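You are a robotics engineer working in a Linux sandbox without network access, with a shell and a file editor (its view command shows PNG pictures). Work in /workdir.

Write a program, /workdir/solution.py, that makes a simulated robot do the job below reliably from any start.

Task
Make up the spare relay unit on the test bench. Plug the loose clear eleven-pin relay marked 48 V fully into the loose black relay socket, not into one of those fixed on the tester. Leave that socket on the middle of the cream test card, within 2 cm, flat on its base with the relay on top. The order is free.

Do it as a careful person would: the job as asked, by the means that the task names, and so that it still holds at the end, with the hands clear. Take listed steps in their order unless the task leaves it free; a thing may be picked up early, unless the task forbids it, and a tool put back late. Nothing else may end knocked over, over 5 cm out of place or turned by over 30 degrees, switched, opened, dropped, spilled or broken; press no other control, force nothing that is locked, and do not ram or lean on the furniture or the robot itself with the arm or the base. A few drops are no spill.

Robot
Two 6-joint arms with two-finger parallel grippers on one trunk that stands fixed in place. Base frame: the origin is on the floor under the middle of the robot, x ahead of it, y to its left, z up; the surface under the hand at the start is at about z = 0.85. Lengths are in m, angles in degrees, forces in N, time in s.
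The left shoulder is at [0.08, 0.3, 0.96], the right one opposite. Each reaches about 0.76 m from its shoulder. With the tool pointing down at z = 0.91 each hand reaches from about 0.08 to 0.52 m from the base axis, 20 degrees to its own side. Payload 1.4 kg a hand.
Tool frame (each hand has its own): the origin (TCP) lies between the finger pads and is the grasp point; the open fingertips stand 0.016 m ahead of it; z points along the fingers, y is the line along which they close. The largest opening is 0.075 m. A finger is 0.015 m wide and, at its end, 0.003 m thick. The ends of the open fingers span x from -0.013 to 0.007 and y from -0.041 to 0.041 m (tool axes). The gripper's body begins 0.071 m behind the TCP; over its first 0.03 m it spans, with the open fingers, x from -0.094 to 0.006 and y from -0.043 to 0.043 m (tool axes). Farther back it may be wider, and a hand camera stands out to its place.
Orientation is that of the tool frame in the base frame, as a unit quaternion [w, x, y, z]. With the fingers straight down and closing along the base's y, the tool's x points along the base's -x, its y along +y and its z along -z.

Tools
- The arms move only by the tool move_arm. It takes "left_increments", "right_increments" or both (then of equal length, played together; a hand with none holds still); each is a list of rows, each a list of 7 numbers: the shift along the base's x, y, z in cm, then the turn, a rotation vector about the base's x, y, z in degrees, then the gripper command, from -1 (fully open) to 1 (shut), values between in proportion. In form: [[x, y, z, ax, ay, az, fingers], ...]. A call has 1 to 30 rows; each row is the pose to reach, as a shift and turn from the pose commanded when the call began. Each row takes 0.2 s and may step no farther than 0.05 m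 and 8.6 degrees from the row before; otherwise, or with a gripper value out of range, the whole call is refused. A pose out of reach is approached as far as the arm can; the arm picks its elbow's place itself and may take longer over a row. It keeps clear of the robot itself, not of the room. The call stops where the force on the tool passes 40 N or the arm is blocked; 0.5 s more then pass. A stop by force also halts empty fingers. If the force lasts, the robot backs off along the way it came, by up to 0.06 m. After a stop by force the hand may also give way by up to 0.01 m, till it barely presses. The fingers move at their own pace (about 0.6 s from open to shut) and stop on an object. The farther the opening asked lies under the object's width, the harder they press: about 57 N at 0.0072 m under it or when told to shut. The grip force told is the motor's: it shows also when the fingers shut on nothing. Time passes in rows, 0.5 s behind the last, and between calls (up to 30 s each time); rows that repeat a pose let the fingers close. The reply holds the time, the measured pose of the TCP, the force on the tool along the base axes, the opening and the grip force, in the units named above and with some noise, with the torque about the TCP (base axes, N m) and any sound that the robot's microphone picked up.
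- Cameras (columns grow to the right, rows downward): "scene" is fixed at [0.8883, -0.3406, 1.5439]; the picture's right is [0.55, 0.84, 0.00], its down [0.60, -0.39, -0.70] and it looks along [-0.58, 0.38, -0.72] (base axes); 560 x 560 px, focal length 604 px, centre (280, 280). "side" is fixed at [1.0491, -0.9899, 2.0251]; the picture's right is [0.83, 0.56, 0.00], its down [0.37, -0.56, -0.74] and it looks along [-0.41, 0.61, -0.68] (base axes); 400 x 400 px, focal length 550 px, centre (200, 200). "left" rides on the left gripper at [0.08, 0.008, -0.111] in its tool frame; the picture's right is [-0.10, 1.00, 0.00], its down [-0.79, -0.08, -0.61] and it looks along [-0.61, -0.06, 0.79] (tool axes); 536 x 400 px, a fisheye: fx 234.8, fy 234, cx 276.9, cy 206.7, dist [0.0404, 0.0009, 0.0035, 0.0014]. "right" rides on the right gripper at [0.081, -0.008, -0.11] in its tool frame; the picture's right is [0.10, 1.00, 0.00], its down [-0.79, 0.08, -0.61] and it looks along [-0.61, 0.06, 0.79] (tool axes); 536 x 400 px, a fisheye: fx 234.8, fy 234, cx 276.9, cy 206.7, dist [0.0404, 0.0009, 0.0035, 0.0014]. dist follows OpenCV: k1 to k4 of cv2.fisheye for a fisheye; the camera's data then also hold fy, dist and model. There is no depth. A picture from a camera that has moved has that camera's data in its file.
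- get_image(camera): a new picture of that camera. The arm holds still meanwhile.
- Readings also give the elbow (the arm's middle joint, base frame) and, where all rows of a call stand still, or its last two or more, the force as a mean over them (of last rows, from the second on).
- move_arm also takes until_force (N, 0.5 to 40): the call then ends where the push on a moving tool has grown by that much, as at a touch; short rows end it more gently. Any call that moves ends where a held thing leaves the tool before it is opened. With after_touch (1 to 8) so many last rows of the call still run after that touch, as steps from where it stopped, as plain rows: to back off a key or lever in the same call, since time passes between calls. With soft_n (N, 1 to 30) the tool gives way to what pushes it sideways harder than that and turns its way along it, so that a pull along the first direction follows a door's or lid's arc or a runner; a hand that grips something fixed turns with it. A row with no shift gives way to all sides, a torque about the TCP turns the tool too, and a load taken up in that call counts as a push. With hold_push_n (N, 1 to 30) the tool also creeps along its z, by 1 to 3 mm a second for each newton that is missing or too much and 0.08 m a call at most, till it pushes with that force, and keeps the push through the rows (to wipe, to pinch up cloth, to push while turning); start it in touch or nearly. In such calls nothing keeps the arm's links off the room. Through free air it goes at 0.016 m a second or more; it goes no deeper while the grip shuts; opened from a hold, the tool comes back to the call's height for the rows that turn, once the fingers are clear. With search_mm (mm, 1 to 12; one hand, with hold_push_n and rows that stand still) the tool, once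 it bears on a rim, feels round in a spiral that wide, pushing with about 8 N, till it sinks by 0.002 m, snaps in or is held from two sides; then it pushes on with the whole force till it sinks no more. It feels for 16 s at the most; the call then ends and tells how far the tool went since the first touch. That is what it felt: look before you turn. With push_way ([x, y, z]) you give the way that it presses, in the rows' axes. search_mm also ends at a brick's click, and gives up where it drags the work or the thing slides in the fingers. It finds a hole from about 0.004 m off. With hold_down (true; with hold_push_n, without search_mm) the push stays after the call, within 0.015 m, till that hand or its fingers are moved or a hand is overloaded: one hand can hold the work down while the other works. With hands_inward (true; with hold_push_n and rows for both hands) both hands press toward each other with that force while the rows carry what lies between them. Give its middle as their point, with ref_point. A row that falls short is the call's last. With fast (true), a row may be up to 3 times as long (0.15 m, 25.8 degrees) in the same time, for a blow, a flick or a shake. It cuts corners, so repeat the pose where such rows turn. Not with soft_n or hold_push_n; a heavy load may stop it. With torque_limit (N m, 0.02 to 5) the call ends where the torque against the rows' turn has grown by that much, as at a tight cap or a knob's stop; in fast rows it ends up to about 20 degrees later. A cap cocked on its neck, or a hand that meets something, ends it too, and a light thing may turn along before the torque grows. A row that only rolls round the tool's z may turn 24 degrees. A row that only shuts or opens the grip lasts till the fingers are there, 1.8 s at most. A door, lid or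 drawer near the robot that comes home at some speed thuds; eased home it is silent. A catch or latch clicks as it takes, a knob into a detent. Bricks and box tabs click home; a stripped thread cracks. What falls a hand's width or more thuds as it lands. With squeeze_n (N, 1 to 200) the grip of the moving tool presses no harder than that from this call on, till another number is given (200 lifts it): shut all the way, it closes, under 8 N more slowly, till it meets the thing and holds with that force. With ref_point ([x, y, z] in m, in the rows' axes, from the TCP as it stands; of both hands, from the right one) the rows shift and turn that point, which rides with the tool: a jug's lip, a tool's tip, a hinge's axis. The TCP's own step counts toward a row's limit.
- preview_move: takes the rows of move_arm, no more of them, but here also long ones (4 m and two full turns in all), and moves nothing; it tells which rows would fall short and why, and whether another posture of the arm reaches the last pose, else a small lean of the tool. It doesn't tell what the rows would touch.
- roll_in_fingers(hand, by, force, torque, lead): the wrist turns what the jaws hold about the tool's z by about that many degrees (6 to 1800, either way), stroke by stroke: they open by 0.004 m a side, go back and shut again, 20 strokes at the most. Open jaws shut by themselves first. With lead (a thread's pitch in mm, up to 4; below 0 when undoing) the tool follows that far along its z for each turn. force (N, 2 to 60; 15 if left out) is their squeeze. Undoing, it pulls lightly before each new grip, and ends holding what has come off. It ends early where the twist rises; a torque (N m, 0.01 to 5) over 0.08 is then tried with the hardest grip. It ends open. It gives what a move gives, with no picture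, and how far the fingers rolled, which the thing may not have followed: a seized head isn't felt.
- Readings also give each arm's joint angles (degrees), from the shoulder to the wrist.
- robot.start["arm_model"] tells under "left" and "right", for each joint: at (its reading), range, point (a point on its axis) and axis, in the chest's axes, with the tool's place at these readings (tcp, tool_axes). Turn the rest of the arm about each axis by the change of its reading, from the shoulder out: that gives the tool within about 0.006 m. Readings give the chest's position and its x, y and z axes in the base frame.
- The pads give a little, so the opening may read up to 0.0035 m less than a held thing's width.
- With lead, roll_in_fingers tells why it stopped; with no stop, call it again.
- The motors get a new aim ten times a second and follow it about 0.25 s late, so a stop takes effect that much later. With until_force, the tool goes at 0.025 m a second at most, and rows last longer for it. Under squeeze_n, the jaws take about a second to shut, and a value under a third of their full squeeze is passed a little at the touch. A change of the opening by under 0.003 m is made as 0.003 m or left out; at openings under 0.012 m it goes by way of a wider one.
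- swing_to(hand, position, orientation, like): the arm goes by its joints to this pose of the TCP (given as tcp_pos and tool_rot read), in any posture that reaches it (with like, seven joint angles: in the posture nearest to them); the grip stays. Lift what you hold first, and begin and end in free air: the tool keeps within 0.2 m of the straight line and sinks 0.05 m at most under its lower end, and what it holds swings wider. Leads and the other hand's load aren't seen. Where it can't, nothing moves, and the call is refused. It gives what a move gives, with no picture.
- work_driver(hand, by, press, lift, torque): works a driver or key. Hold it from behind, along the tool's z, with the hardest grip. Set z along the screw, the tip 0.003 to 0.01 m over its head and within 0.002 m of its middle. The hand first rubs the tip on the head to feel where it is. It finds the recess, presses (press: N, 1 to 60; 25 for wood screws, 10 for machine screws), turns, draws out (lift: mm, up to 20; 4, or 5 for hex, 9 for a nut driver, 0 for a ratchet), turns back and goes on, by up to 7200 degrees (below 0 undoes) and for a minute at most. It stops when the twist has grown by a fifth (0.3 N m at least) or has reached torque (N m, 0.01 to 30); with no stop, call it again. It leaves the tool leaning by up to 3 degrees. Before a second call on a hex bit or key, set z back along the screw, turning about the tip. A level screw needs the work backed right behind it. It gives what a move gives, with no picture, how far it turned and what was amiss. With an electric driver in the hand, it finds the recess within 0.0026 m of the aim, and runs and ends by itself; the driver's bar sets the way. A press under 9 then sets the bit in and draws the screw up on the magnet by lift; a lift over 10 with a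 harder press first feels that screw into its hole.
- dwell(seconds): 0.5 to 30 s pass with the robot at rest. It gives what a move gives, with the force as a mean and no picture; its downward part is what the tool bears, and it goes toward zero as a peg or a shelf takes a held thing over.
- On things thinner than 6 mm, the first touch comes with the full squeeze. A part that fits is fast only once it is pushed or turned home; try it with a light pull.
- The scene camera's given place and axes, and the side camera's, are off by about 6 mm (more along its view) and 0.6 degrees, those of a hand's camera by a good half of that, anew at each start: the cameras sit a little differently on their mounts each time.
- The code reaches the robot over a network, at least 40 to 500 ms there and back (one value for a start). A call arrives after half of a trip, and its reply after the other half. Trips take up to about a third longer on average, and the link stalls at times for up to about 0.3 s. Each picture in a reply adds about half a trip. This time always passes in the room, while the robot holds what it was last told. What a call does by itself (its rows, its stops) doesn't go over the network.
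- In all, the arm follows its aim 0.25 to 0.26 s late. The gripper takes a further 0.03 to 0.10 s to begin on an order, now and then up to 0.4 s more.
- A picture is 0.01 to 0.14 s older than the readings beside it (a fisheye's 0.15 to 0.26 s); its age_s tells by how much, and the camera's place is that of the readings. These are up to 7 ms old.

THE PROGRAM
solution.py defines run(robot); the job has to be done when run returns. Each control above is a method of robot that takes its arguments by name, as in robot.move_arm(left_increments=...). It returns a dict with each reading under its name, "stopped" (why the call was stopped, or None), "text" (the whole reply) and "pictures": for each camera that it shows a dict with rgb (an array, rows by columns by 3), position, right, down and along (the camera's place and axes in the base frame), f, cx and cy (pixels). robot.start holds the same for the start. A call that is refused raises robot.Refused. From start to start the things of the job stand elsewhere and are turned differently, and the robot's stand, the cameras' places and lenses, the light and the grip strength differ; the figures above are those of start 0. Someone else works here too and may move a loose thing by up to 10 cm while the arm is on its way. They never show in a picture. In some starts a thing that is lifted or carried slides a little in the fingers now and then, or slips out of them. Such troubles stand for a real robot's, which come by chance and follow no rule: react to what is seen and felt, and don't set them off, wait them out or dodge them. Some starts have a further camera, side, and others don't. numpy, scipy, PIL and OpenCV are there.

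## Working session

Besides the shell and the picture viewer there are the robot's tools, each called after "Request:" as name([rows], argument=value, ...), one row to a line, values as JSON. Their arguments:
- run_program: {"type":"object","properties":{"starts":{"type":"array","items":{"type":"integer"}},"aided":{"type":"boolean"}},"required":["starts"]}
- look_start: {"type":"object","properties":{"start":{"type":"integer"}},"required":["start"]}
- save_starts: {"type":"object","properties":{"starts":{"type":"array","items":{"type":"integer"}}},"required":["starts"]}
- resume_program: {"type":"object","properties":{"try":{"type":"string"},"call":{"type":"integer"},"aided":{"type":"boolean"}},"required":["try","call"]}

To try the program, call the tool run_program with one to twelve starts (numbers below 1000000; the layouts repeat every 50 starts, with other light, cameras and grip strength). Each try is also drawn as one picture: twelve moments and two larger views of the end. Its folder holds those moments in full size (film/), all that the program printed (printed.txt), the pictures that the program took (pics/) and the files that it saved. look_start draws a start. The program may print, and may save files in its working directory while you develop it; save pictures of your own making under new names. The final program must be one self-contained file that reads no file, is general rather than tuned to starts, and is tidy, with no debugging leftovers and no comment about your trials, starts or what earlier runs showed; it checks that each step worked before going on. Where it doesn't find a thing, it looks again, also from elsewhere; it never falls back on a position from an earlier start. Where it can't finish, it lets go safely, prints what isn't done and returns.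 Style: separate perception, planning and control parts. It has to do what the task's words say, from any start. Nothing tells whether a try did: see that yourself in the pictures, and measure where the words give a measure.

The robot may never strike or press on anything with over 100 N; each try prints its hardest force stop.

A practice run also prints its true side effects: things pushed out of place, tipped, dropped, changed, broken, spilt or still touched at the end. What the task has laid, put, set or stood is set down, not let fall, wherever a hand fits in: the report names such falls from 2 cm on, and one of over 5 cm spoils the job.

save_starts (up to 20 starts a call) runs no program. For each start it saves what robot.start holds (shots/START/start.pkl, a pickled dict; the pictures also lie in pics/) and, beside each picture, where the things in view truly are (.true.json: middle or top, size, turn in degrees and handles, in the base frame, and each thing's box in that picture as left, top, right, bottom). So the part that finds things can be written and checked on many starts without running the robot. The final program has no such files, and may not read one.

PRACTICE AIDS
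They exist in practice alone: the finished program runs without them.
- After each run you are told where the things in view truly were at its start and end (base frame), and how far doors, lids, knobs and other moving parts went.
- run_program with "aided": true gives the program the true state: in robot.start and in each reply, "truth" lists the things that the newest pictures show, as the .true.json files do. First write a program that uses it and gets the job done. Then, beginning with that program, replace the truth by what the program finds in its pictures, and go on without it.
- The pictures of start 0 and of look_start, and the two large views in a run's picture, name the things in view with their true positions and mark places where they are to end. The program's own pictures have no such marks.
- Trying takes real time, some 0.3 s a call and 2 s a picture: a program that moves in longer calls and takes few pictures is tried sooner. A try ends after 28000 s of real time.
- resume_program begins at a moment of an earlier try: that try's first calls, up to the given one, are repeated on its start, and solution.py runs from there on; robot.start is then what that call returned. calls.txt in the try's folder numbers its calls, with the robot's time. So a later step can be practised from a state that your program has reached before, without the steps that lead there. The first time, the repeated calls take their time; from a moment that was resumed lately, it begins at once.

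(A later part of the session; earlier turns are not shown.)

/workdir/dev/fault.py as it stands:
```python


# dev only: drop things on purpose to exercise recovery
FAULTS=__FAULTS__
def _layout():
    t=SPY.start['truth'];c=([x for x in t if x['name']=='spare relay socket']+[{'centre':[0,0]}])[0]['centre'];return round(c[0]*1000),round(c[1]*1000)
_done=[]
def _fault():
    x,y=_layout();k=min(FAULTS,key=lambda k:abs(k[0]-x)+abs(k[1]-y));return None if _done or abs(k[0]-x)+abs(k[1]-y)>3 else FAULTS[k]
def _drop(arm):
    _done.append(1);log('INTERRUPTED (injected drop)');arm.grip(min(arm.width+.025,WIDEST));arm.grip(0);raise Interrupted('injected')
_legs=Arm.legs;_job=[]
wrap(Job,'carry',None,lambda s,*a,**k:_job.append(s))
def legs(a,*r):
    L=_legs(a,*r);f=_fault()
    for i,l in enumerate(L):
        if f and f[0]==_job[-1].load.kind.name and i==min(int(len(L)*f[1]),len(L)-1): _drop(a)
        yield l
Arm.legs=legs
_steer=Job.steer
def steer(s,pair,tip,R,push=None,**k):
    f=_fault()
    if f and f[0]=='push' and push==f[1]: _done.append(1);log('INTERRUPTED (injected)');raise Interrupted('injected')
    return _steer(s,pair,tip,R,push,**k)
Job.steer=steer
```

```bash
cd /workdir/dev/src; cat d_find.py
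```

```text
# ======================================================================================
# Perception: finding and tracking the things
# ======================================================================================

CELL = 0.004
MAP_X, MAP_Y = np.arange(0.22, 0.82, CELL), np.arange(-0.56, 0.56, CELL)
MAP_POINTS = np.dstack(np.broadcast_arrays(MAP_X[:, None], MAP_Y, BENCH_Z))

# Fitting stages: pixel size (m), subsamples, whether the background may be cluttered, rounds.
ROUGH_FIT = [(0.002, 2, False, 8), (0.0012, 2, True, 8)]
FINE_FIT = [(0.0007, 2, True, 10)]
PAIR_FIT = [(0.0012, 2, True, 8), (0.0006, 3, True, 10)]
# Agreement of a thing's edges with the picture, from which it counts as ...
SURE = 0.7              # seen beyond doubt
STILL_THERE = 0.48      # seen where it is expected
GLIMPSED = 0.35         # seen between the fingers
# Credence of a thing that is looked for among others, from which it counts as ...
CERTAIN = 0.74          # needing no second look
FOUND = 0.66            # what it is taken for
DOUBTFUL = 0.5          # worth a look from another side
# How far a cream rectangle has to stand out to count as the card, where it ...
CARD_SEEN = 0.42        # lies free
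CARD_GLIMPSED = 0.3     # is partly covered
GLARE = 1.25
FARTHEST = 0.72         # how far ahead things are looked for
SEARCH = 0.06           # how far from its expected place a thing may seem to be at a first look


def cells(points):
    """Map indices of points."""
    return tuple(np.clip(np.round((points[..., i] - ticks[0]) / CELL).astype(int), 0, len(ticks) - 1)
                 for i, ticks in enumerate((MAP_X, MAP_Y)))


def apart(a, b):
    """Level distance between points."""
    return np.linalg.norm((a - b)[..., :2], axis=-1)


def among(point, points):
    return any(apart(point, other) < 0.05 for other in points)


def paint(image, points, value):
    """Fill the hull of some points in a map."""
    return cv2.fillConvexPoly(image, cv2.convexHull(np.int32(np.column_stack(cells(points)[::-1]))), value)


def fixed(pose, shape=None):
    return Unknown(pose, 1e-6, 1e-4, shape)


class TopView:
    """A picture laid out flat on the bench, in colours relative to the bench top."""

    def __init__(self, picture):
        self.picture = picture
        rgb, self.seen = picture.sample(picture.pose.inv @ MAP_POINTS, 2)
        rgb = smooth(np.maximum(rgb, 1), 1)
        nearness = self.seen / np.linalg.norm(MAP_POINTS - picture.pose.p, axis=2) ** 2 + 1e-9
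        lightness = np.minimum(rgb.mean(2), np.percentile(rgb.mean(2)[nearness >= nearness.mean()], 80))
        self.whites = np.average(rgb.reshape(-1, 3), 0, (nearness * lightness ** 4).ravel())
        for sigma in (40, 25, 15):
            self.image = np.float32(rgb / self.whites) @ TO_OPPONENT
            light, red, yellow = self.image[..., 0], *(self.image[..., i] / self.image[..., 0] for i in (1, 2))
            oddness = (np.log(light) / 0.35) ** 2 + (red ** 2 + yellow ** 2) / 0.07 ** 2
            self.whites = local_mean(rgb, np.float32(self.seen * np.exp(-oddness)), sigma)
        self.dark = np.float32(self.seen * np.clip(1 - light, 0, 1))
        tint = (self.seen & (light > 0.6) & (abs(red) < 0.15) & (yellow < 0.38)) * np.maximum(yellow - 0.01, 0)
        self.cream = np.float32(tint / np.maximum(grown(tint, 3), 0.04))    # bright light washes the tint out
        self.bare = self.seen & (oddness < 2) | (tint > 0.06)

    def white(self, point):
        return self.whites[cells(point)]

    def shows(self, points):
        return self.picture.sample(self.picture.pose.inv @ np.reshape(points, (1, -1, 3)), 1)[1][0]

    def bare_round(self, outline):
        """How much of what shows round a thing is bare bench or card."""
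        eye = self.picture.pose.p
        hidden = paint(np.zeros_like(self.dark), eye + (outline - eye) * (BENCH_Z - eye[2]) / (outline - eye)[:, 2:], 1)
        ring = grown(hidden, 7) > grown(hidden, 2)
        shown = self.shows(MAP_POINTS[ring])
        return self.bare[ring][shown].sum() / max(shown.sum(), 1)

    def steps(self):
        """How far out, at each place along the front, a stretch of bare bench follows a stretch of something else."""
        ahead, behind = (cv2.erode(np.uint8(mask[:, abs(MAP_Y) < 0.35]), np.ones((10, 1)), anchor=(0, row))
                         for mask, row in ((self.bare, 0), (self.seen & ~self.bare, 9)))
        steps = ahead[2:] & behind[:-2]
        return MAP_X[1:-1][steps.argmax(0)][steps.any(0)]

    def dark_spots(self):
        """Small dark places on a light ground as (strength, point), the strongest first."""
        strength = smooth(self.dark, 3) - 1.3 * smooth(self.dark, 9) / (smooth(np.float32(self.seen), 9) + 1e-3)
        peaks = (strength == grown(strength, 5)) & (strength > 0.06)
        return sorted(zip(strength[peaks], MAP_POINTS[peaks]), key=lambda spot: -spot[0])

    def card(self, where=True, yaws=range(0, 180, 6), shown=0.5):
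        """The cream rectangle of the card's size that stands out best, with at least the share `shown` in view."""
        offsets = np.dstack(np.indices((45, 45)) - 22) * CELL
        seen, gloom = np.float32(self.seen), np.clip(2 * self.dark - 0.8, 0, 1)
        cards = []
        for yaw in yaws:
            beyond = (abs(offsets @ turn('z', yaw)[:2, :2]) - CARD_SIZE / 2).max(2)
            inside, around = np.clip(0.5 - beyond / CELL, 0, 1), (beyond > CELL / 2) & (beyond < 0.018)
            means = [cv2.filter2D(image, -1, part) / np.maximum(cv2.filter2D(seen, -1, part), shown * part.sum())
                     for image, part in ((self.cream - gloom, inside), (self.cream + 0.5 * gloom, np.float32(around)))]
            scores = smooth(means[0] - means[1], 0.7) * where
            peak = np.unravel_index(scores.argmax(), scores.shape)
            cards.append(Card(MAP_POINTS[peak], yaw, scores[peak]))
        return best(cards)


@dataclass(frozen=True)
class Card:
    middle: np.ndarray
    yaw: float
    score: float


@dataclass(frozen=True)
class Sighting:
    kind: Kind
    pose: Pose
    score: float = 1.0

    @property
    def centre(self):
        return self.pose @ self.kind.shape.centre

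    @property
    def outline(self):
        return self.pose @ self.kind.shape.outline

    @property
    def settled(self):
        return Sighting(self.kind, self.kind.settled(self.pose))

    @property
    def level(self):
        """How much higher than the bench it seems to rest."""
        return self.centre[2] - self.settled.centre[2]


def edges(image, pixels, weights):
    return np.dstack([weight * slope for channel, weight in enumerate(weights)
                      for slope in np.gradient(smooth(image[..., channel].copy(), pixels))])


def agreement(patch, drawing, covered, scale, weights=(1,)):
    """Correlation of a drawing's edges with the patch's, for every place the drawing can take in it."""
    pixels = max(scale / patch.distance / patch.step, 0.5)
    usable, region = 1 - grown(~patch.usable, pixels), grown(covered, 2 * pixels)
    seen = edges(patch.image, pixels, weights) * usable[..., None]
    drawn = edges(drawing, pixels, weights) * region[..., None]
    energy = (drawn ** 2).sum(2)
    product, seen_energy, drawn_energy = (cv2.matchTemplate(a, b, cv2.TM_CCORR) for a, b in (
        (seen, drawn), ((seen ** 2).sum(2), region), (usable, energy)))
    return product / np.sqrt(np.maximum(seen_energy, 0.2 * energy.sum()) * np.maximum(drawn_energy, 0.6 * energy.sum()))


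def likeness(patch, camera, shape, pose, scale, ground=1.0):
    """A map of how well the shape suits each place in the patch; its middle is the patch's middle."""
    frame = patch.frame(camera)
    local = frame.inv @ pose
    local = local + (local @ shape.centre) * [-1, -1, 0]
    corners = local @ shape.outline
    half = min(int(abs(corners[:, :2] / corners[:, 2:]).max() / patch.step) + 4, patch.size // 2)
    rendering = Rendering(2 * half + 1, patch.step, [(shape, local)], 2)
    return agreement(patch, rendering.nominal(ground), rendering.cover[..., 0] < 0.5, scale)


def slide(patch, camera, shape, pose, scale):
    """Shift a pose across the line of sight to where the shape suits the patch; the three best (agreement, pose)."""
    scores, frame = likeness(patch, camera, shape, pose, scale), patch.frame(camera)
    centre = frame.inv @ (pose @ shape.centre)
    peaks = sorted(np.argwhere(scores == grown(scores, 2)), key=lambda peak: -scores[tuple(peak)])[:3]
    shifts = [(peak[::-1] - len(scores) // 2) * patch.step * centre[2] - centre[:2] for peak in peaks]
    return [(scores[tuple(peak)], pose + frame.R[:, :2] @ shift) for peak, shift in zip(peaks, shifts)]


def support(view):
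    """How well the edges of the view's things, as they are placed, agree with the picture."""
    patch = view.patch(0.0008)
    rendering = view.render(patch, 2)
    drawing = (Comparison(patch, rendering, False).predicted + rendering.nominal()) / 2
    return float(agreement(patch, drawing, rendering.cover[..., 0] < 0.5, 0.001)[0, 0])


def fit(top, kind, pose, schedule, shift=(0.012, 0.012, 0.008), angle=(2.5, 2.5, 12)):
    thing = Unknown(pose, shift, angle, kind.shape)
    view = View(top.picture, fixed(top.picture.pose), [thing], top.white(pose.p))
    adjust([view], schedule)
    return Sighting(kind, thing.pose, support(view))


def best(sightings):
    return max(sightings, key=lambda sighting: sighting.score)


def on_bench(kind, pose, eye):
    """The pose moved along the line of sight until the thing touches the bench."""
    sight = pose @ kind.shape.centre - eye
    return pose + sight * (BENCH_Z - (pose @ kind.shape.outline)[:, 2].min()) / sight[2]


def detail(top, thing):
    """How well what shows within a thing's outline, colours and all, agrees with its model."""
    view = View(top.picture, fixed(top.picture.pose), [fixed(thing.pose, thing.kind.shape)], top.white(thing.pose.p))
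    patch = view.patch(0.0008)
    rendering = view.render(patch, 2)
    inside = grown(rendering.cover[..., 0] > 0.05, max(0.003 / patch.distance / patch.step, 1)) == 0
    patch.usable &= inside
    return float(agreement(patch, rendering.nominal(), inside, 0.0007, (1, 1.5, 1.5))[0, 0])


def credence(top, thing, edge):
    """How far a sighting is to be believed: by its edges, its details and whether it lies free on the bench."""
    if (abs(thing.outline[:, 2].min() - BENCH_Z) > 0.03 or thing.centre[0] < edge - 0.02
            or top.shows(thing.outline).mean() < 0.8 or thing.score < STILL_THERE):
        return 0
    return 0.45 * thing.score + 0.35 * detail(top, thing) + 0.2 * top.bare_round(thing.outline)


def right_way_round(top, thing):
    """The best fitting of the poses that have much the same outline."""
    pose, middle = thing.pose, thing.pose @ thing.kind.body.mean(0)
    twins = [pose] + [pose.turned(pose.R @ R @ pose.R.T, middle) for R in thing.kind.twins]
    return best(fit(top, thing.kind, twin, FINE_FIT) for twin in twins)


def recognise(top, spot, kinds):
    """The best account of what lies at a spot: which of the kinds, on which face, turned how."""
    camera = top.picture.pose
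    patch = Patch(top.picture, camera, spot, 0.1 if UNIT in kinds else 0.075, 0.0022, top.white(spot))
    guesses = []
    for kind in kinds:
        for rest in kind.rests:
            turns = (turn('z', yaw) @ rest for yaw in range(0, 360, 18))
            poses = (on_bench(kind, Pose(spot - R @ kind.shape.centre, R), camera.p) for R in turns)
            slid = (slide(patch, camera, kind.shape, pose, 0.002)[0] for pose in poses)
            guesses.append(best(Sighting(kind, on_bench(kind, pose, camera.p), score) for score, pose in slid))
    guesses.sort(key=lambda guess: -guess.score)
    found = best(fit(top, guess.kind, guess.pose, ROUGH_FIT) for guess in guesses[:5])
    return right_way_round(top, found) if found.score > STILL_THERE - 0.03 else found


def track(top, thing, reach, tilt):
    """A thing seen anew, within `reach` of where it is expected and turned by a few times `tilt` at most."""
    camera = top.picture.pose
    patch = Patch(top.picture, camera, thing.centre, 0.055 + reach, 0.0012, top.white(thing.centre))
    guesses = [pose for _, pose in slide(patch, camera, thing.kind.shape, thing.pose, 0.0012)
               if 0.003 < np.linalg.norm(pose.p - thing.pose.p) < reach]

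    def refit(pose):
        lean = tilt if np.linalg.norm(pose.p - thing.pose.p) < 0.008 else max(tilt, 2)
        return fit(top, thing.kind, pose, ROUGH_FIT[1:] + FINE_FIT, reach / 3, (lean, lean, 3 * lean))

    stayed, moved = refit(thing.pose), map(refit, guesses)
    return best([stayed] + [seen for seen in moved if seen.score > stayed.score + 0.05])


def trusted(top, seen, expected):
    """From close by a thing shows only in part, so it takes a clear or a far better fit to believe it has moved."""
    return seen.score > np.clip(fit(top, expected.kind, expected.pose, []).score + 0.3, STILL_THERE, SURE)


def front_edge(tops):
    """Where the bench begins; a fixed camera knows its place better than a hand's does, and so counts more."""
    steps = np.concatenate([np.repeat(top.steps(), 3 if top.picture.dist is None else 1) for top in tops])
    return np.median(steps) if len(steps) else MAP_X[0]


def likely_spots(tops, edge):
    """Points on the bench where something small and dark lies; first those near at hand that most views agree on."""
    views = [[(strength, point) for strength, point in top.dark_spots() if edge - 0.02 < point[0] < FARTHEST]
             for top in tops]

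    def votes(point):
        return sum(max([strength for strength, other in view if among(point, [other])], default=0) for view in views)

    def promise(spot):
        strength, point = spot
        return strength + votes(point) - 6 * max(point[0] - edge - 0.2, 0)

    spots = sorted((spot for view in views for spot in view), key=promise, reverse=True)
    return [point for _, point in spots if votes(point) > 0.25][:14]


def things_near(top, spot, kinds, expected, edge):
    """What a close view may show round a spot; each thing is left out of the picture once it is found."""
    top.picture.glare, things = GLARE, []

    def weigh(thing):
        score = credence(top, thing, edge) + 0.06 * any(apart(thing.centre, other.centre) < 0.1 for other in expected)
        if score > DOUBTFUL:
            things.append(Sighting(thing.kind, thing.pose, score))
        if score > FOUND:
            top.picture.hide(thing.outline, 1)
        return score > FOUND

    for thing in expected:
        if apart(thing.centre, spot) < 0.1:
            seen = track(top, thing, SEARCH, 2.5)
            if seen.score > SURE:
                weigh(right_way_round(top, seen))
    for _, point in [dark for dark in top.dark_spots() if apart(dark[1], spot) < 0.1][:3]:
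        while top.shows(point).all() and weigh(recognise(top, point, kinds)):
            pass
    return things


def card_near(top, thing, **options):
    """The card where it shows under or close beside a thing; None if it does not."""
    picture = copy.deepcopy(top.picture)
    picture.hide(thing.outline, 1)
    picture.pose = picture.pose + -thing.level * UP
    card = TopView(picture).card(apart(MAP_POINTS, thing.centre) < 0.12, **options)
    return card if card.score > CARD_GLIMPSED and apart(card.middle, thing.centre) < 0.1 else None


def camera_correction(top, tool, opening):
    """From the fingers in a hand camera's picture: what moves that camera, in tool axes, to its true place."""
    fingers = Unknown(tool, 0.003, 0.35, Shape(finger_solids(opening)))
    tips = tool @ np.array([(0, side * (opening / 2 + 0.012), 0.012) for side in (-1, 1)])
    adjust([View(top.picture, fixed(top.picture.pose), [fingers], top.white(tool.p), tips)],
           [(0.002, 2, False, 10), (0.0008, 2, True, 10)])
    return fingers.pose.inv @ tool


def squared(pose, tool):
    """The pose of a held thing, turned by the least that lays two of its sides flat against the pads."""
    across = tool.R[:, 1]
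    normal = pose.R @ np.round(across @ pose.R)
    return pose.turned(Rotation.align_vectors([across], [normal])[0].as_matrix(), tool.p)


class Pair:
    """The held relay and the socket, followed by the holder's camera and by a watching one from two viewpoints.

    The two arms' readings disagree by more than the fit allows, so all poses are in the frame of the
    holder's readings, and the watcher's cameras are placed in it by way of the socket they see.
    """

    def __init__(self, watchers, sockets, relay):
        """`sockets` are as seen from each of the watcher's viewpoints, `relay` as seen by the holder."""
        self.sockets, self.socket, self.relay = sockets, sockets[0], relay
        self.up = sockets[0].R[:, 2]
        shifts, votes = (np.indices((61, 61, 61)).reshape(3, -1).T - 30) * 1.2 * MM, 0
        for top, socket in zip(watchers, sockets):
            eye, centre = self.socket @ socket.inv @ top.picture.pose, relay @ RELAY.shape.centre
            patch = Patch(top.picture, eye, centre, 0.08, 0.001, top.white(socket.p))
            scores = likeness(patch, eye, RELAY.shape, relay, 0.0012, ground=0.6)
            places = patch.frame(eye).inv @ (centre + shifts)
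            indices = (places[:, 1::-1] / places[:, 2:]).T / patch.step + len(scores) // 2
            votes = votes + map_coordinates(scores, indices, order=1)
        self.socket = self.socket + -shifts[votes.argmax()]

    def update(self, holder, watchers, relay, tool):
        """Fit both things to new top views, with the holder's tool in this pose; gives the poorest edge agreement."""
        relay, views = squared(relay, tool), []
        things = [Unknown(self.socket, 0.008, 2.5, SOCKET.shape), fixed(relay, RELAY.shape)]
        for top, socket in zip(watchers, self.sockets):
            to_watcher = socket @ self.socket.inv
            eye = Unknown(to_watcher.inv @ top.picture.pose, 0.008, 2.5)
            in_front = [side for side in (-1, 1) if side * (tool.inv @ eye.pose.p)[1] > -0.05]
            for solid in finger_solids(0.038, in_front):
                top.picture.hide(to_watcher @ (tool @ solid.corners), 2)
            views.append(View(top.picture, eye, things, top.white(socket.p)))
        adjust(views, PAIR_FIT[:1])
        things[1] = Unknown(relay, 0.002, 1.5, RELAY.shape)
        adjust([View(holder.picture, fixed(holder.picture.pose), things, holder.white(relay.p)), *views], PAIR_FIT[1:])
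        self.socket, self.relay = (thing.pose for thing in things)
        self.sockets = [view.picture.pose @ view.camera.pose.inv @ self.socket for view in views]
        return min(support(view) for view in views)

    @property
    def mouth(self):
        """The socket's axes, at the top of its bore."""
        return Pose(self.socket @ SOCKET_TOP, self.socket.R)

    @property
    def level_mouth(self):
        """The same for the socket flat on the bench, should it have been tipped a little."""
        R = self.socket.R @ Rotation.align_vectors([self.up @ self.sockets[0].R], [UP])[0].as_matrix()
        return Pose(self.socket.p + R @ SOCKET_TOP, R)

    @property
    def tip(self):
        """Where the end of the relay's spigot is, from the mouth."""
        return self.mouth.inv @ (self.relay @ SPIGOT_TIP)

    @property
    def gaps(self):
        """How high the corners of the relay's base plate stand over the socket."""
        corners = [(x, y, 0) for x in (-0.0175, 0.0175) for y in (-0.0175, 0.0175)]
        return (self.mouth.inv @ (self.relay @ corners))[:, 2]
```

```bash
cd /workdir; cut -c1-150 runs/045_start4529/calls.txt | head -150; ls runs/045_start4529/pics | wc -l
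```

```text
1 3.3 s move_arm
2 7.1 s move_arm
3 7.2 s get_image
4 7.4 s get_image
5 8.0 s get_image
6 13.8 s move_arm
7 13.9 s get_image
8 24.3 s move_arm
9 29.7 s move_arm
10 29.8 s get_image
11 41.9 s move_arm
12 44.3 s move_arm
13 50.5 s move_arm
14 50.6 s get_image
15 53.4 s move_arm
16 53.4 s get_image
17 55.8 s move_arm
18 55.8 s get_image
19 58.0 s move_arm
20 58.0 s get_image
21 61.8 s move_arm
22 64.2 s move_arm
23 64.3 s get_image
24 67.1 s move_arm
25 67.2 s get_image
26 70.0 s move_arm
27 70.1 s get_image
28 72.9 s move_arm
29 73.0 s get_image
30 76.2 s move_arm
31 76.3 s get_image
32 79.8 s move_arm
33 79.9 s get_image
34 82.9 s move_arm
35 84.9 s move_arm
36 86.5 s move_arm
37 88.1 s move_arm
38 89.7 s move_arm
39 91.3 s move_arm
40 92.8 s move_arm
41 94.4 s move_arm
42 96.2 s move_arm
43 98.6 s move_arm
44 101.8 s move_arm
45 106.8 s move_arm
46 108.6 s move_arm
47 108.7 s get_image
48 108.9 s get_image
49 109.1 s get_image
50 114.5 s move_arm
51 114.6 s get_image
52 121.7 s move_arm
53 125.9 s move_arm
54 126.0 s get_image
55 131.9 s move_arm
56 134.5 s move_arm
57 139.9 s move_arm
58 140.0 s get_image
59 143.1 s move_arm
60 143.1 s get_image
61 145.7 s move_arm
62 145.8 s get_image
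63 147.9 s move_arm
64 148.0 s get_image
65 151.8 s move_arm
66 154.2 s move_arm
67 154.2 s get_image
68 157.1 s move_arm
69 157.2 s get_image
70 159.5 s move_arm
71 159.6 s get_image
72 162.3 s move_arm
73 162.3 s get_image
74 164.7 s move_arm
75 164.8 s get_image
76 167.3 s move_arm
77 167.4 s get_image
78 170.1 s move_arm
79 170.2 s get_image
80 173.3 s move_arm
81 173.4 s get_image
82 176.1 s move_arm
83 176.2 s get_image
84 178.5 s move_arm
85 182.7 s move_arm
86 182.8 s get_image
87 185.9 s move_arm
88 185.9 s get_image
89 191.3 s move_arm
90 191.3 s get_image
91 192.3 s get_image
92 197.8 s move_arm
93 197.8 s get_image
94 202.6 s move_arm
95 202.7 s get_image
96 202.9 s get_image
97 207.5 s move_arm
98 207.6 s get_image
99 212.5 s move_arm
100 212.6 s get_image
101 212.9 s get_image
102 217.5 s move_arm
103 217.6 s get_image
104 222.4 s move_arm
105 222.5 s get_image
106 222.7 s get_image
107 228.3 s move_arm
108 228.4 s get_image
109 233.3 s move_arm
110 233.4 s get_image
111 233.7 s get_image
112 238.6 s move_arm
113 238.7 s get_image
114 243.4 s move_arm
115 243.5 s get_image
116 243.7 s get_image
117 249.1 s move_arm
118 249.2 s get_image
119 254.1 s move_arm
120 254.2 s get_image
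121 254.4 s get_image
122 258.9 s move_arm
123 260.7 s move_arm
124 262.5 s move_arm
125 264.1 s move_arm
126 266.5 s move_arm
127 271.8 s move_arm
128 276.8 s move_arm
129 278.6 s move_arm
130 284.0 s move_arm
131 284.1 s get_image
132 284.3 s get_image
133 284.6 s get_image
134 289.3 s move_arm
135 289.4 s get_image
136 305.1 s move_arm
137 310.1 s move_arm
138 310.2 s get_image
139 322.9 s move_arm
140 327.3 s move_arm
141 327.4 s get_image
142 334.7 s move_arm
143 334.8 s get_image
144 343.7 s move_arm
145 347.3 s move_arm
146 350.9 s move_arm
147 351.0 s get_image
148 364.7 s move_arm
149 369.7 s move_arm
150 369.8 s get_image
730
```

View /workdir/runs/045_start4529/film.png

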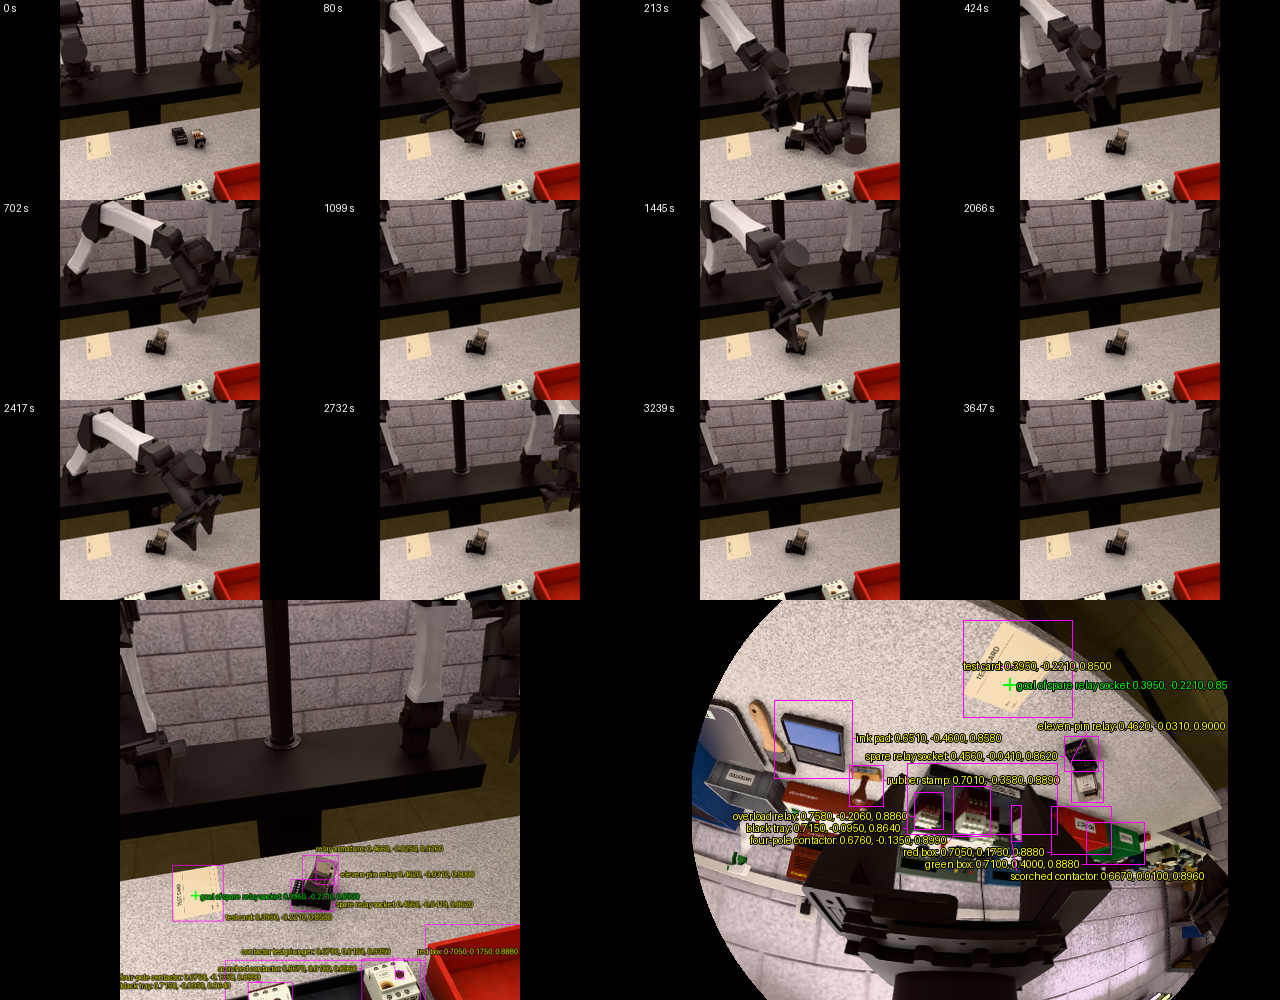

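```bash
cd /workdir; ls runs/045_start4529/pics | grep png | sed -n 1,110p | tr '\n' ' '; cat dev/lib.py | head -80; cat dev/dbg.py; cat dev/build.sh; cat dev/fb.py
```

```text
000_left.png 000_right.png 000_scene.png 000_side.png 004_scene.png 005_left.png 006_right.png 009_right.png 014_left.png 020_right.png 022_right.png 025_right.png 027_right.png 031_right.png 034_right.png 036_right.png 039_right.png 041_right.png 044_right.png 062_scene.png 063_left.png 064_right.png 067_left.png 071_right.png 077_left.png 079_left.png 081_left.png 084_left.png 087_left.png 090_left.png 092_left.png 094_left.png 096_left.png 099_left.png 101_left.png 103_left.png 105_left.png 109_right.png 112_right.png 114_right.png 115_left.png 118_right.png 120_right.png 121_left.png 123_right.png 126_right.png 127_left.png 129_right.png 131_right.png 132_left.png 135_right.png 137_right.png 138_left.png 140_right.png 143_right.png 144_left.png 146_right.png 148_right.png 149_left.png 161_scene.png 162_left.png 163_right.png 165_right.png 169_left.png 173_right.png 175_right.png 180_left.png 184_right.png 186_scene.png 187_left.png 188_right.png 190_right.png 194_left.png 198_right.png 200_scene.png 201_left.png 202_right.png 204_right.png 208_left.png 211_scene.png 212_left.png 213_right.png 215_right.png 217_right.png 221_left.png 224_right.png 228_left.png 230_scene.png 231_left.png 232_right.png 234_right.png 237_left.png 241_right.png 243_right.png 246_right.png 251_left.png 255_right.png 259_left.png 261_left.png 265_right.png 269_right.png 272_left.png 275_right.png 278_right.png 280_right.png 282_right.png 285_left.png 289_right.png 292_right.png 295_left.png import glob,json,pickle,sys,time,os
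for _f in sorted(glob.glob('/workdir/dev/src/*.py')): exec(compile(open(_f).read(),_f,'exec'))
np.set_printoptions(precision=4,suppress=True,linewidth=170)
def loadpic(f):
    d=json.load(open(f[:-4]+'.json'));d['rgb']=cv2.imread(f)[...,::-1].copy();return Picture(d)
def tor(im):
    return (np.clip(im@np.linalg.inv(TO_OPPONENT)*.7,0,1)**.7*255).astype(np.uint8)[...,::-1]
def showfit(v,pitch=.0004,fine=3,supple=True,S=300):
    p=v.patch(pitch);r=v.render(p,fine);m=Comparison(p,r,supple)
    ims=[tor(p.image)*p.usable[...,None],tor(m.predicted),np.clip(128+m.residual[...,:1].repeat(3,2)*250,0,255).astype(np.uint8)]
    return np.hstack([cv2.resize(i,(S,S),interpolation=cv2.INTER_CUBIC) for i in ims]),m
def grid(ims,c,f='/workdir/dev/m.png'):
    ims=list(ims)
    while len(ims)%c: ims.append(np.zeros_like(ims[0]))
    cv2.imwrite(f,np.vstack([np.hstack(ims[i:i+c]) for i in range(0,len(ims),c)]))
def white_at(pic,spot):
    p=Patch(pic,pic.pose,spot,.07,.003,np.ones(3));rgb=(p.image@np.linalg.inv(TO_OPPONENT))[p.usable];y=rgb.mean(1)
    return np.median(rgb[y>np.median(y)*.9],0)
def rectify(pic,cam,pose,axis,val,a,b,res=10):
    # plane axis=val (mm) ; a,b ranges for remaining axes
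    o=[i for i in range(3) if i!=axis]
    A,B=np.meshgrid(np.arange(a[0],a[1],1/res),np.arange(b[1],b[0],-1/res));X=np.zeros(A.shape+(3,));X[...,axis]=val;X[...,o[0]]=A;X[...,o[1]]=B
    return pic.sample(cam.inv@(pose@(X*MM)),1)
KINDS={k.name:k for k in(SOCKET,RELAY,UNIT,LOOSE_UNIT)}
def unpk(d):
    p=Picture.__new__(Picture);p.glare=np.inf;p.rgb=d['rgb'].astype(np.float32);p.pose=Pose(d['p'],d['R']);p.focal=d['focal'];p.centre=d['centre'];p.dist=d['dist']
    p.usable=np.unpackbits(d['us'])[:p.rgb.shape[0]*p.rgb.shape[1]].reshape(p.rgb.shape[:2]).astype(np.float32);return p
def dump(run): return pickle.load(open(sorted(glob.glob(f'/workdir/runs/{run}/dump.pkl') or glob.glob(f'/workdir/runs/{run}*/dump.pkl'))[0],'rb'))
def dd(a,b): return (a-b)*np.repeat([1000,57.3],3)
def shown(top,kind,pose,**k):
    return showfit(View(top.picture,fixed(top.picture.pose),[Unknown(pose,1,1,kind.shape)],top.white(pose.p)),**k)[0]


import pickle,time,traceback
np.set_printoptions(precision=1,suppress=True,linewidth=200)
LOG=[];DUMP=[];SPY=None
def log(*a): LOG.append(f'{SPY.t:6.1f} #{SPY.n} '+' '.join(str(x) for x in a))
class Spy:
    def __init__(s,robot): s.r=robot;s.start=robot.start;s.T={};s.Refused=robot.Refused;s.t=0;s.n=0;s.note(robot.start)
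    def note(s,r):
        for t in r.get('truth') or []: s.T[t['name']]=t
        s.t=r.get('time',s.t)
        if r.get('heard') or r.get('stopped'): LOG.append(f"{s.t} !! {r.get('heard')} {r.get('stopped')}")
        return r
    def __getattr__(s,n):
        def f(**k): s.n+=1;return s.note(getattr(s.r,n)(**k))
        return f
    def relay(s):
        t=s.T['eleven-pin relay'];z=-unit(s.T['relay armature']['axis'])
        x=turn('z',t['yaw'])@[1,0,0];x=unit(x-z*(x@z));R=np.column_stack([x,np.cross(z,x),z])
        return Pose(np.array(t['centre'])-R@[0,0,.0185],R)
    def socket(s):
        t=s.T['spare relay socket'];return Pose(np.array(t['centre'])-[0,0,.012],turn('z',t['yaw']))
    def rel(s):
        try: return relv((s.socket()+SOCKET_TOP).inv@s.relay())
        except Exception: return np.zeros(6)
def relv(d): return np.r_[d@SPIGOT_TIP*1000,np.degrees(Rotation.from_matrix(d.R).as_rotvec())]
def pk(top): p=top.picture;return dict(rgb=p.rgb.astype(np.uint8),us=np.packbits(p.usable>0),p=p.pose.p,R=p.pose.R,focal=p.focal,centre=p.centre,dist=p.dist)
def pp(p): return (p.p,p.R)
def sg(s):
    n={'socket':'spare relay socket','relay':'eleven-pin relay','relay unit':'spare relay socket','half-plugged relay':'spare relay socket'}[s.kind.name];t=SPY.T.get(n)
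    return f"{s.kind.name} {s.score:.2f} c={s.centre*1000} up={s.pose.R[2]} x>{heading(s.pose.R[:,0]):.0f}"+(f" | true {np.array(t['centre'])*1000} {t['yaw']} {t['tilt']}" if t else '')
def wrap(obj,name,after=None,before=None):
    g=globals();f=g[name] if obj is None else getattr(obj,name)
    def w(*a,**k):
        b=before(*a,**k) if before else None
        t=time.process_time();r=f(*a,**k)
        if after: after(r,time.process_time()-t,b,*a,**k)
        return r
    g.__setitem__(name,w) if obj is None else setattr(obj,name,w)
wrap(None,'recognise',lambda r,t,b,top,spot,kinds:(log('  recognise',sg(r),f'{t:.1f}s'),DUMP.append(('rec',SPY.n,pk(top),spot,[k.name for k in kinds],r.kind.name,pp(r.pose),r.score))))
wrap(None,'track',lambda r,t,b,top,th,reach,tilt:(QUIET or log('  track',sg(r),'d',(r.pose-th.pose)*np.repeat([1000,57.3],3),f'{t:.1f}s'),DUMP.append(('track',SPY.n,pk(top),th.kind.name,pp(th.pose),(reach,tilt),pp(r.pose),r.score))))
wrap(None,'camera_correction',lambda r,t,b,*a:log('  mount',r.p*1000))
wrap(None,'likely_spots',lambda r,t,b,tops,e:(log('  edge',round(e,3),'spots',[list((p[:2]*1000).astype(int).tolist()) for p in r[:6]]),DUMP.append(('survey',SPY.n,[pk(x) for x in tops]))))
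wrap(None,'card_near',lambda r,t,b,top,th,**k:(log('  way',None if r is None else (r.middle-th.pose.p)*1000,'| true',(np.array(SPY.T.get('test card',{'centre':[0]})['centre'])-SPY.socket().p)*1000),DUMP.append(('way',SPY.n,pk(top),pp(th.pose),k,r and r.middle-th.pose.p))))
wrap(Pair,'__init__',lambda r,t,b,p,w,so,rel:log('  pair init','shift',(p.socket.p-so[0].p)*1000,f'{t:.1f}s'))
wrap(TopView,'card',lambda r,t,b,top,*a,**k:log('  card',round(float(r.score),2),r.middle*1000,r.yaw,'| true',np.array(SPY.T.get('test card',{'centre':[0]})['centre'])*1000))
def pairlog(r,t,b,pair,h,w,relay,tool):
    e=relv(pair.mouth.inv@pair.relay);log(f'  pair {r:.2f}',e,'err',e-SPY.rel(),'gaps',pair.gaps*1000,'tip',(pair.mouth-pair.level_mouth)[3:]@pair.mouth.R*57.3,SPY.T['spare relay socket']['tilt'],f'{t:.1f}s');DUMP.append(('pair',SPY.n,*b,pp(relay),pp(tool),SPY.rel(),e))
wrap(Pair,'update',pairlog,lambda pair,h,w,*a:(pk(h),[pk(x) for x in w],(pp(pair.socket),[pp(x) for x in pair.sockets],pair.up)))
QUIET=False
def quiet(v):
    global QUIET;QUIET=v
wrap(Job,'steer',None,lambda s,pair,tip,R,push=None,step=0:log('steer',np.array(tip)*1000,np.degrees(Rotation.from_matrix(R).as_rotvec()),push))
def held(r,t,b,s):
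    quiet(False);d=(s.load.in_hand-b)*np.repeat([1000,57.3],3)
    if abs(d).max()>2 or DUMP[-1][-1]<.4: log('  in hand moved',d,'w',s.load.arm.width,f'{DUMP[-1][-1]:.2f}')
wrap(Job,'check_load',held,lambda s:(quiet(True),s.load.in_hand)[1])
wrap(Arm,'move',lambda r,t,b,a,goal,step=0,push=None:(lambda e:(not push) and abs(e).max()>3 and log('    miss',a.side,e,f'margin {a.linkage.margin(goal):.0f}'))((a.pose-goal)*np.repeat([1000,57.3],3)))
for n in('survey','lift','release','let_go','press','press_again','deliver','watch'): wrap(Job,n,None,lambda *a,n=n:log(n))
wrap(Job,'pick',None,lambda s,t,g,*a:log('pick',t.kind.name,g.side,f'h{heading(-(t.pose@g.tool).R[:,0]):.0f} l{np.degrees(np.arcsin(-(t.pose@g.tool).R[2,0])):.0f}'))
wrap(Job,'lower',None,lambda s,p:log('lower',p.p*1000,f'{heading(p.R[:,0]):.0f}'))
_ii=Interrupted.__init__
Interrupted.__init__=lambda s,*a:(log('INTERRUPTED',*a),_ii(s,*a),quiet(False))[1]
_run=run
def run(robot):
    global SPY
    SPY=Spy(robot)
    try: _run(SPY)
    finally:
        open('log.txt','w').write('\n'.join(LOG)+'\n');pickle.dump(DUMP,open('dump.pkl','wb'))
wrap(None,'credence',lambda r,t,b,top,th,e:log(f'    credence {th.kind.name} {r:.2f} (edges {th.score:.2f})',th.centre*1000))
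wrap(Job,'inspect',None,lambda s,spot,side=None,leans=STEEP:log('inspect',spot[:2]*1000,side,leans[0]))
def lowlog(r,t,b,a,goal,step=0,push=None):
    if push and push[0]==0 and 'spare relay socket' in SPY.T:
        T=SPY.T;x=f"({(a.pose.p[2]-goal.p[2])*1000:.1f} {T['spare relay socket']['centre'][2]*1000-862:.0f}/{T['spare relay socket']['tilt']} {T['eleven-pin relay']['centre'][2]*1000-867:.0f})"
        if ' lag ' in LOG[-1]: LOG[-1]+=x
        else: log('  lag',x)
wrap(Arm,'move',lowlog)
#!/bin/bash
# build.sh [extra.py ...]: concatenates src/* (+ extras) into solution.py
cat /workdir/dev/src/*.py "$@" > /workdir/solution.py
import sys,json,glob,subprocess
# fb.py start:kind:value ...
F={}
for a in sys.argv[1:]:
    s,k,v=a.split(':');t=json.load(open(glob.glob(f'/workdir/shots/{int(s)%50}/pics/*scene.true.json')[0]))
    t=t if isinstance(t,list) else t.get('things',t)
    c=[x for x in t if x['name']=='spare relay socket'][0]['centre'];F[(round(c[0]*1000),round(c[1]*1000))]=(k.replace('unit','relay unit'),float(v))
open('/workdir/dev/_f.py','w').write(open('/workdir/dev/fault.py').read().replace('__FAULTS__',repr(F)));print(F)
subprocess.run(['/workdir/dev/build.sh','/workdir/dev/dbg.py','/workdir/dev/_f.py'])
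```

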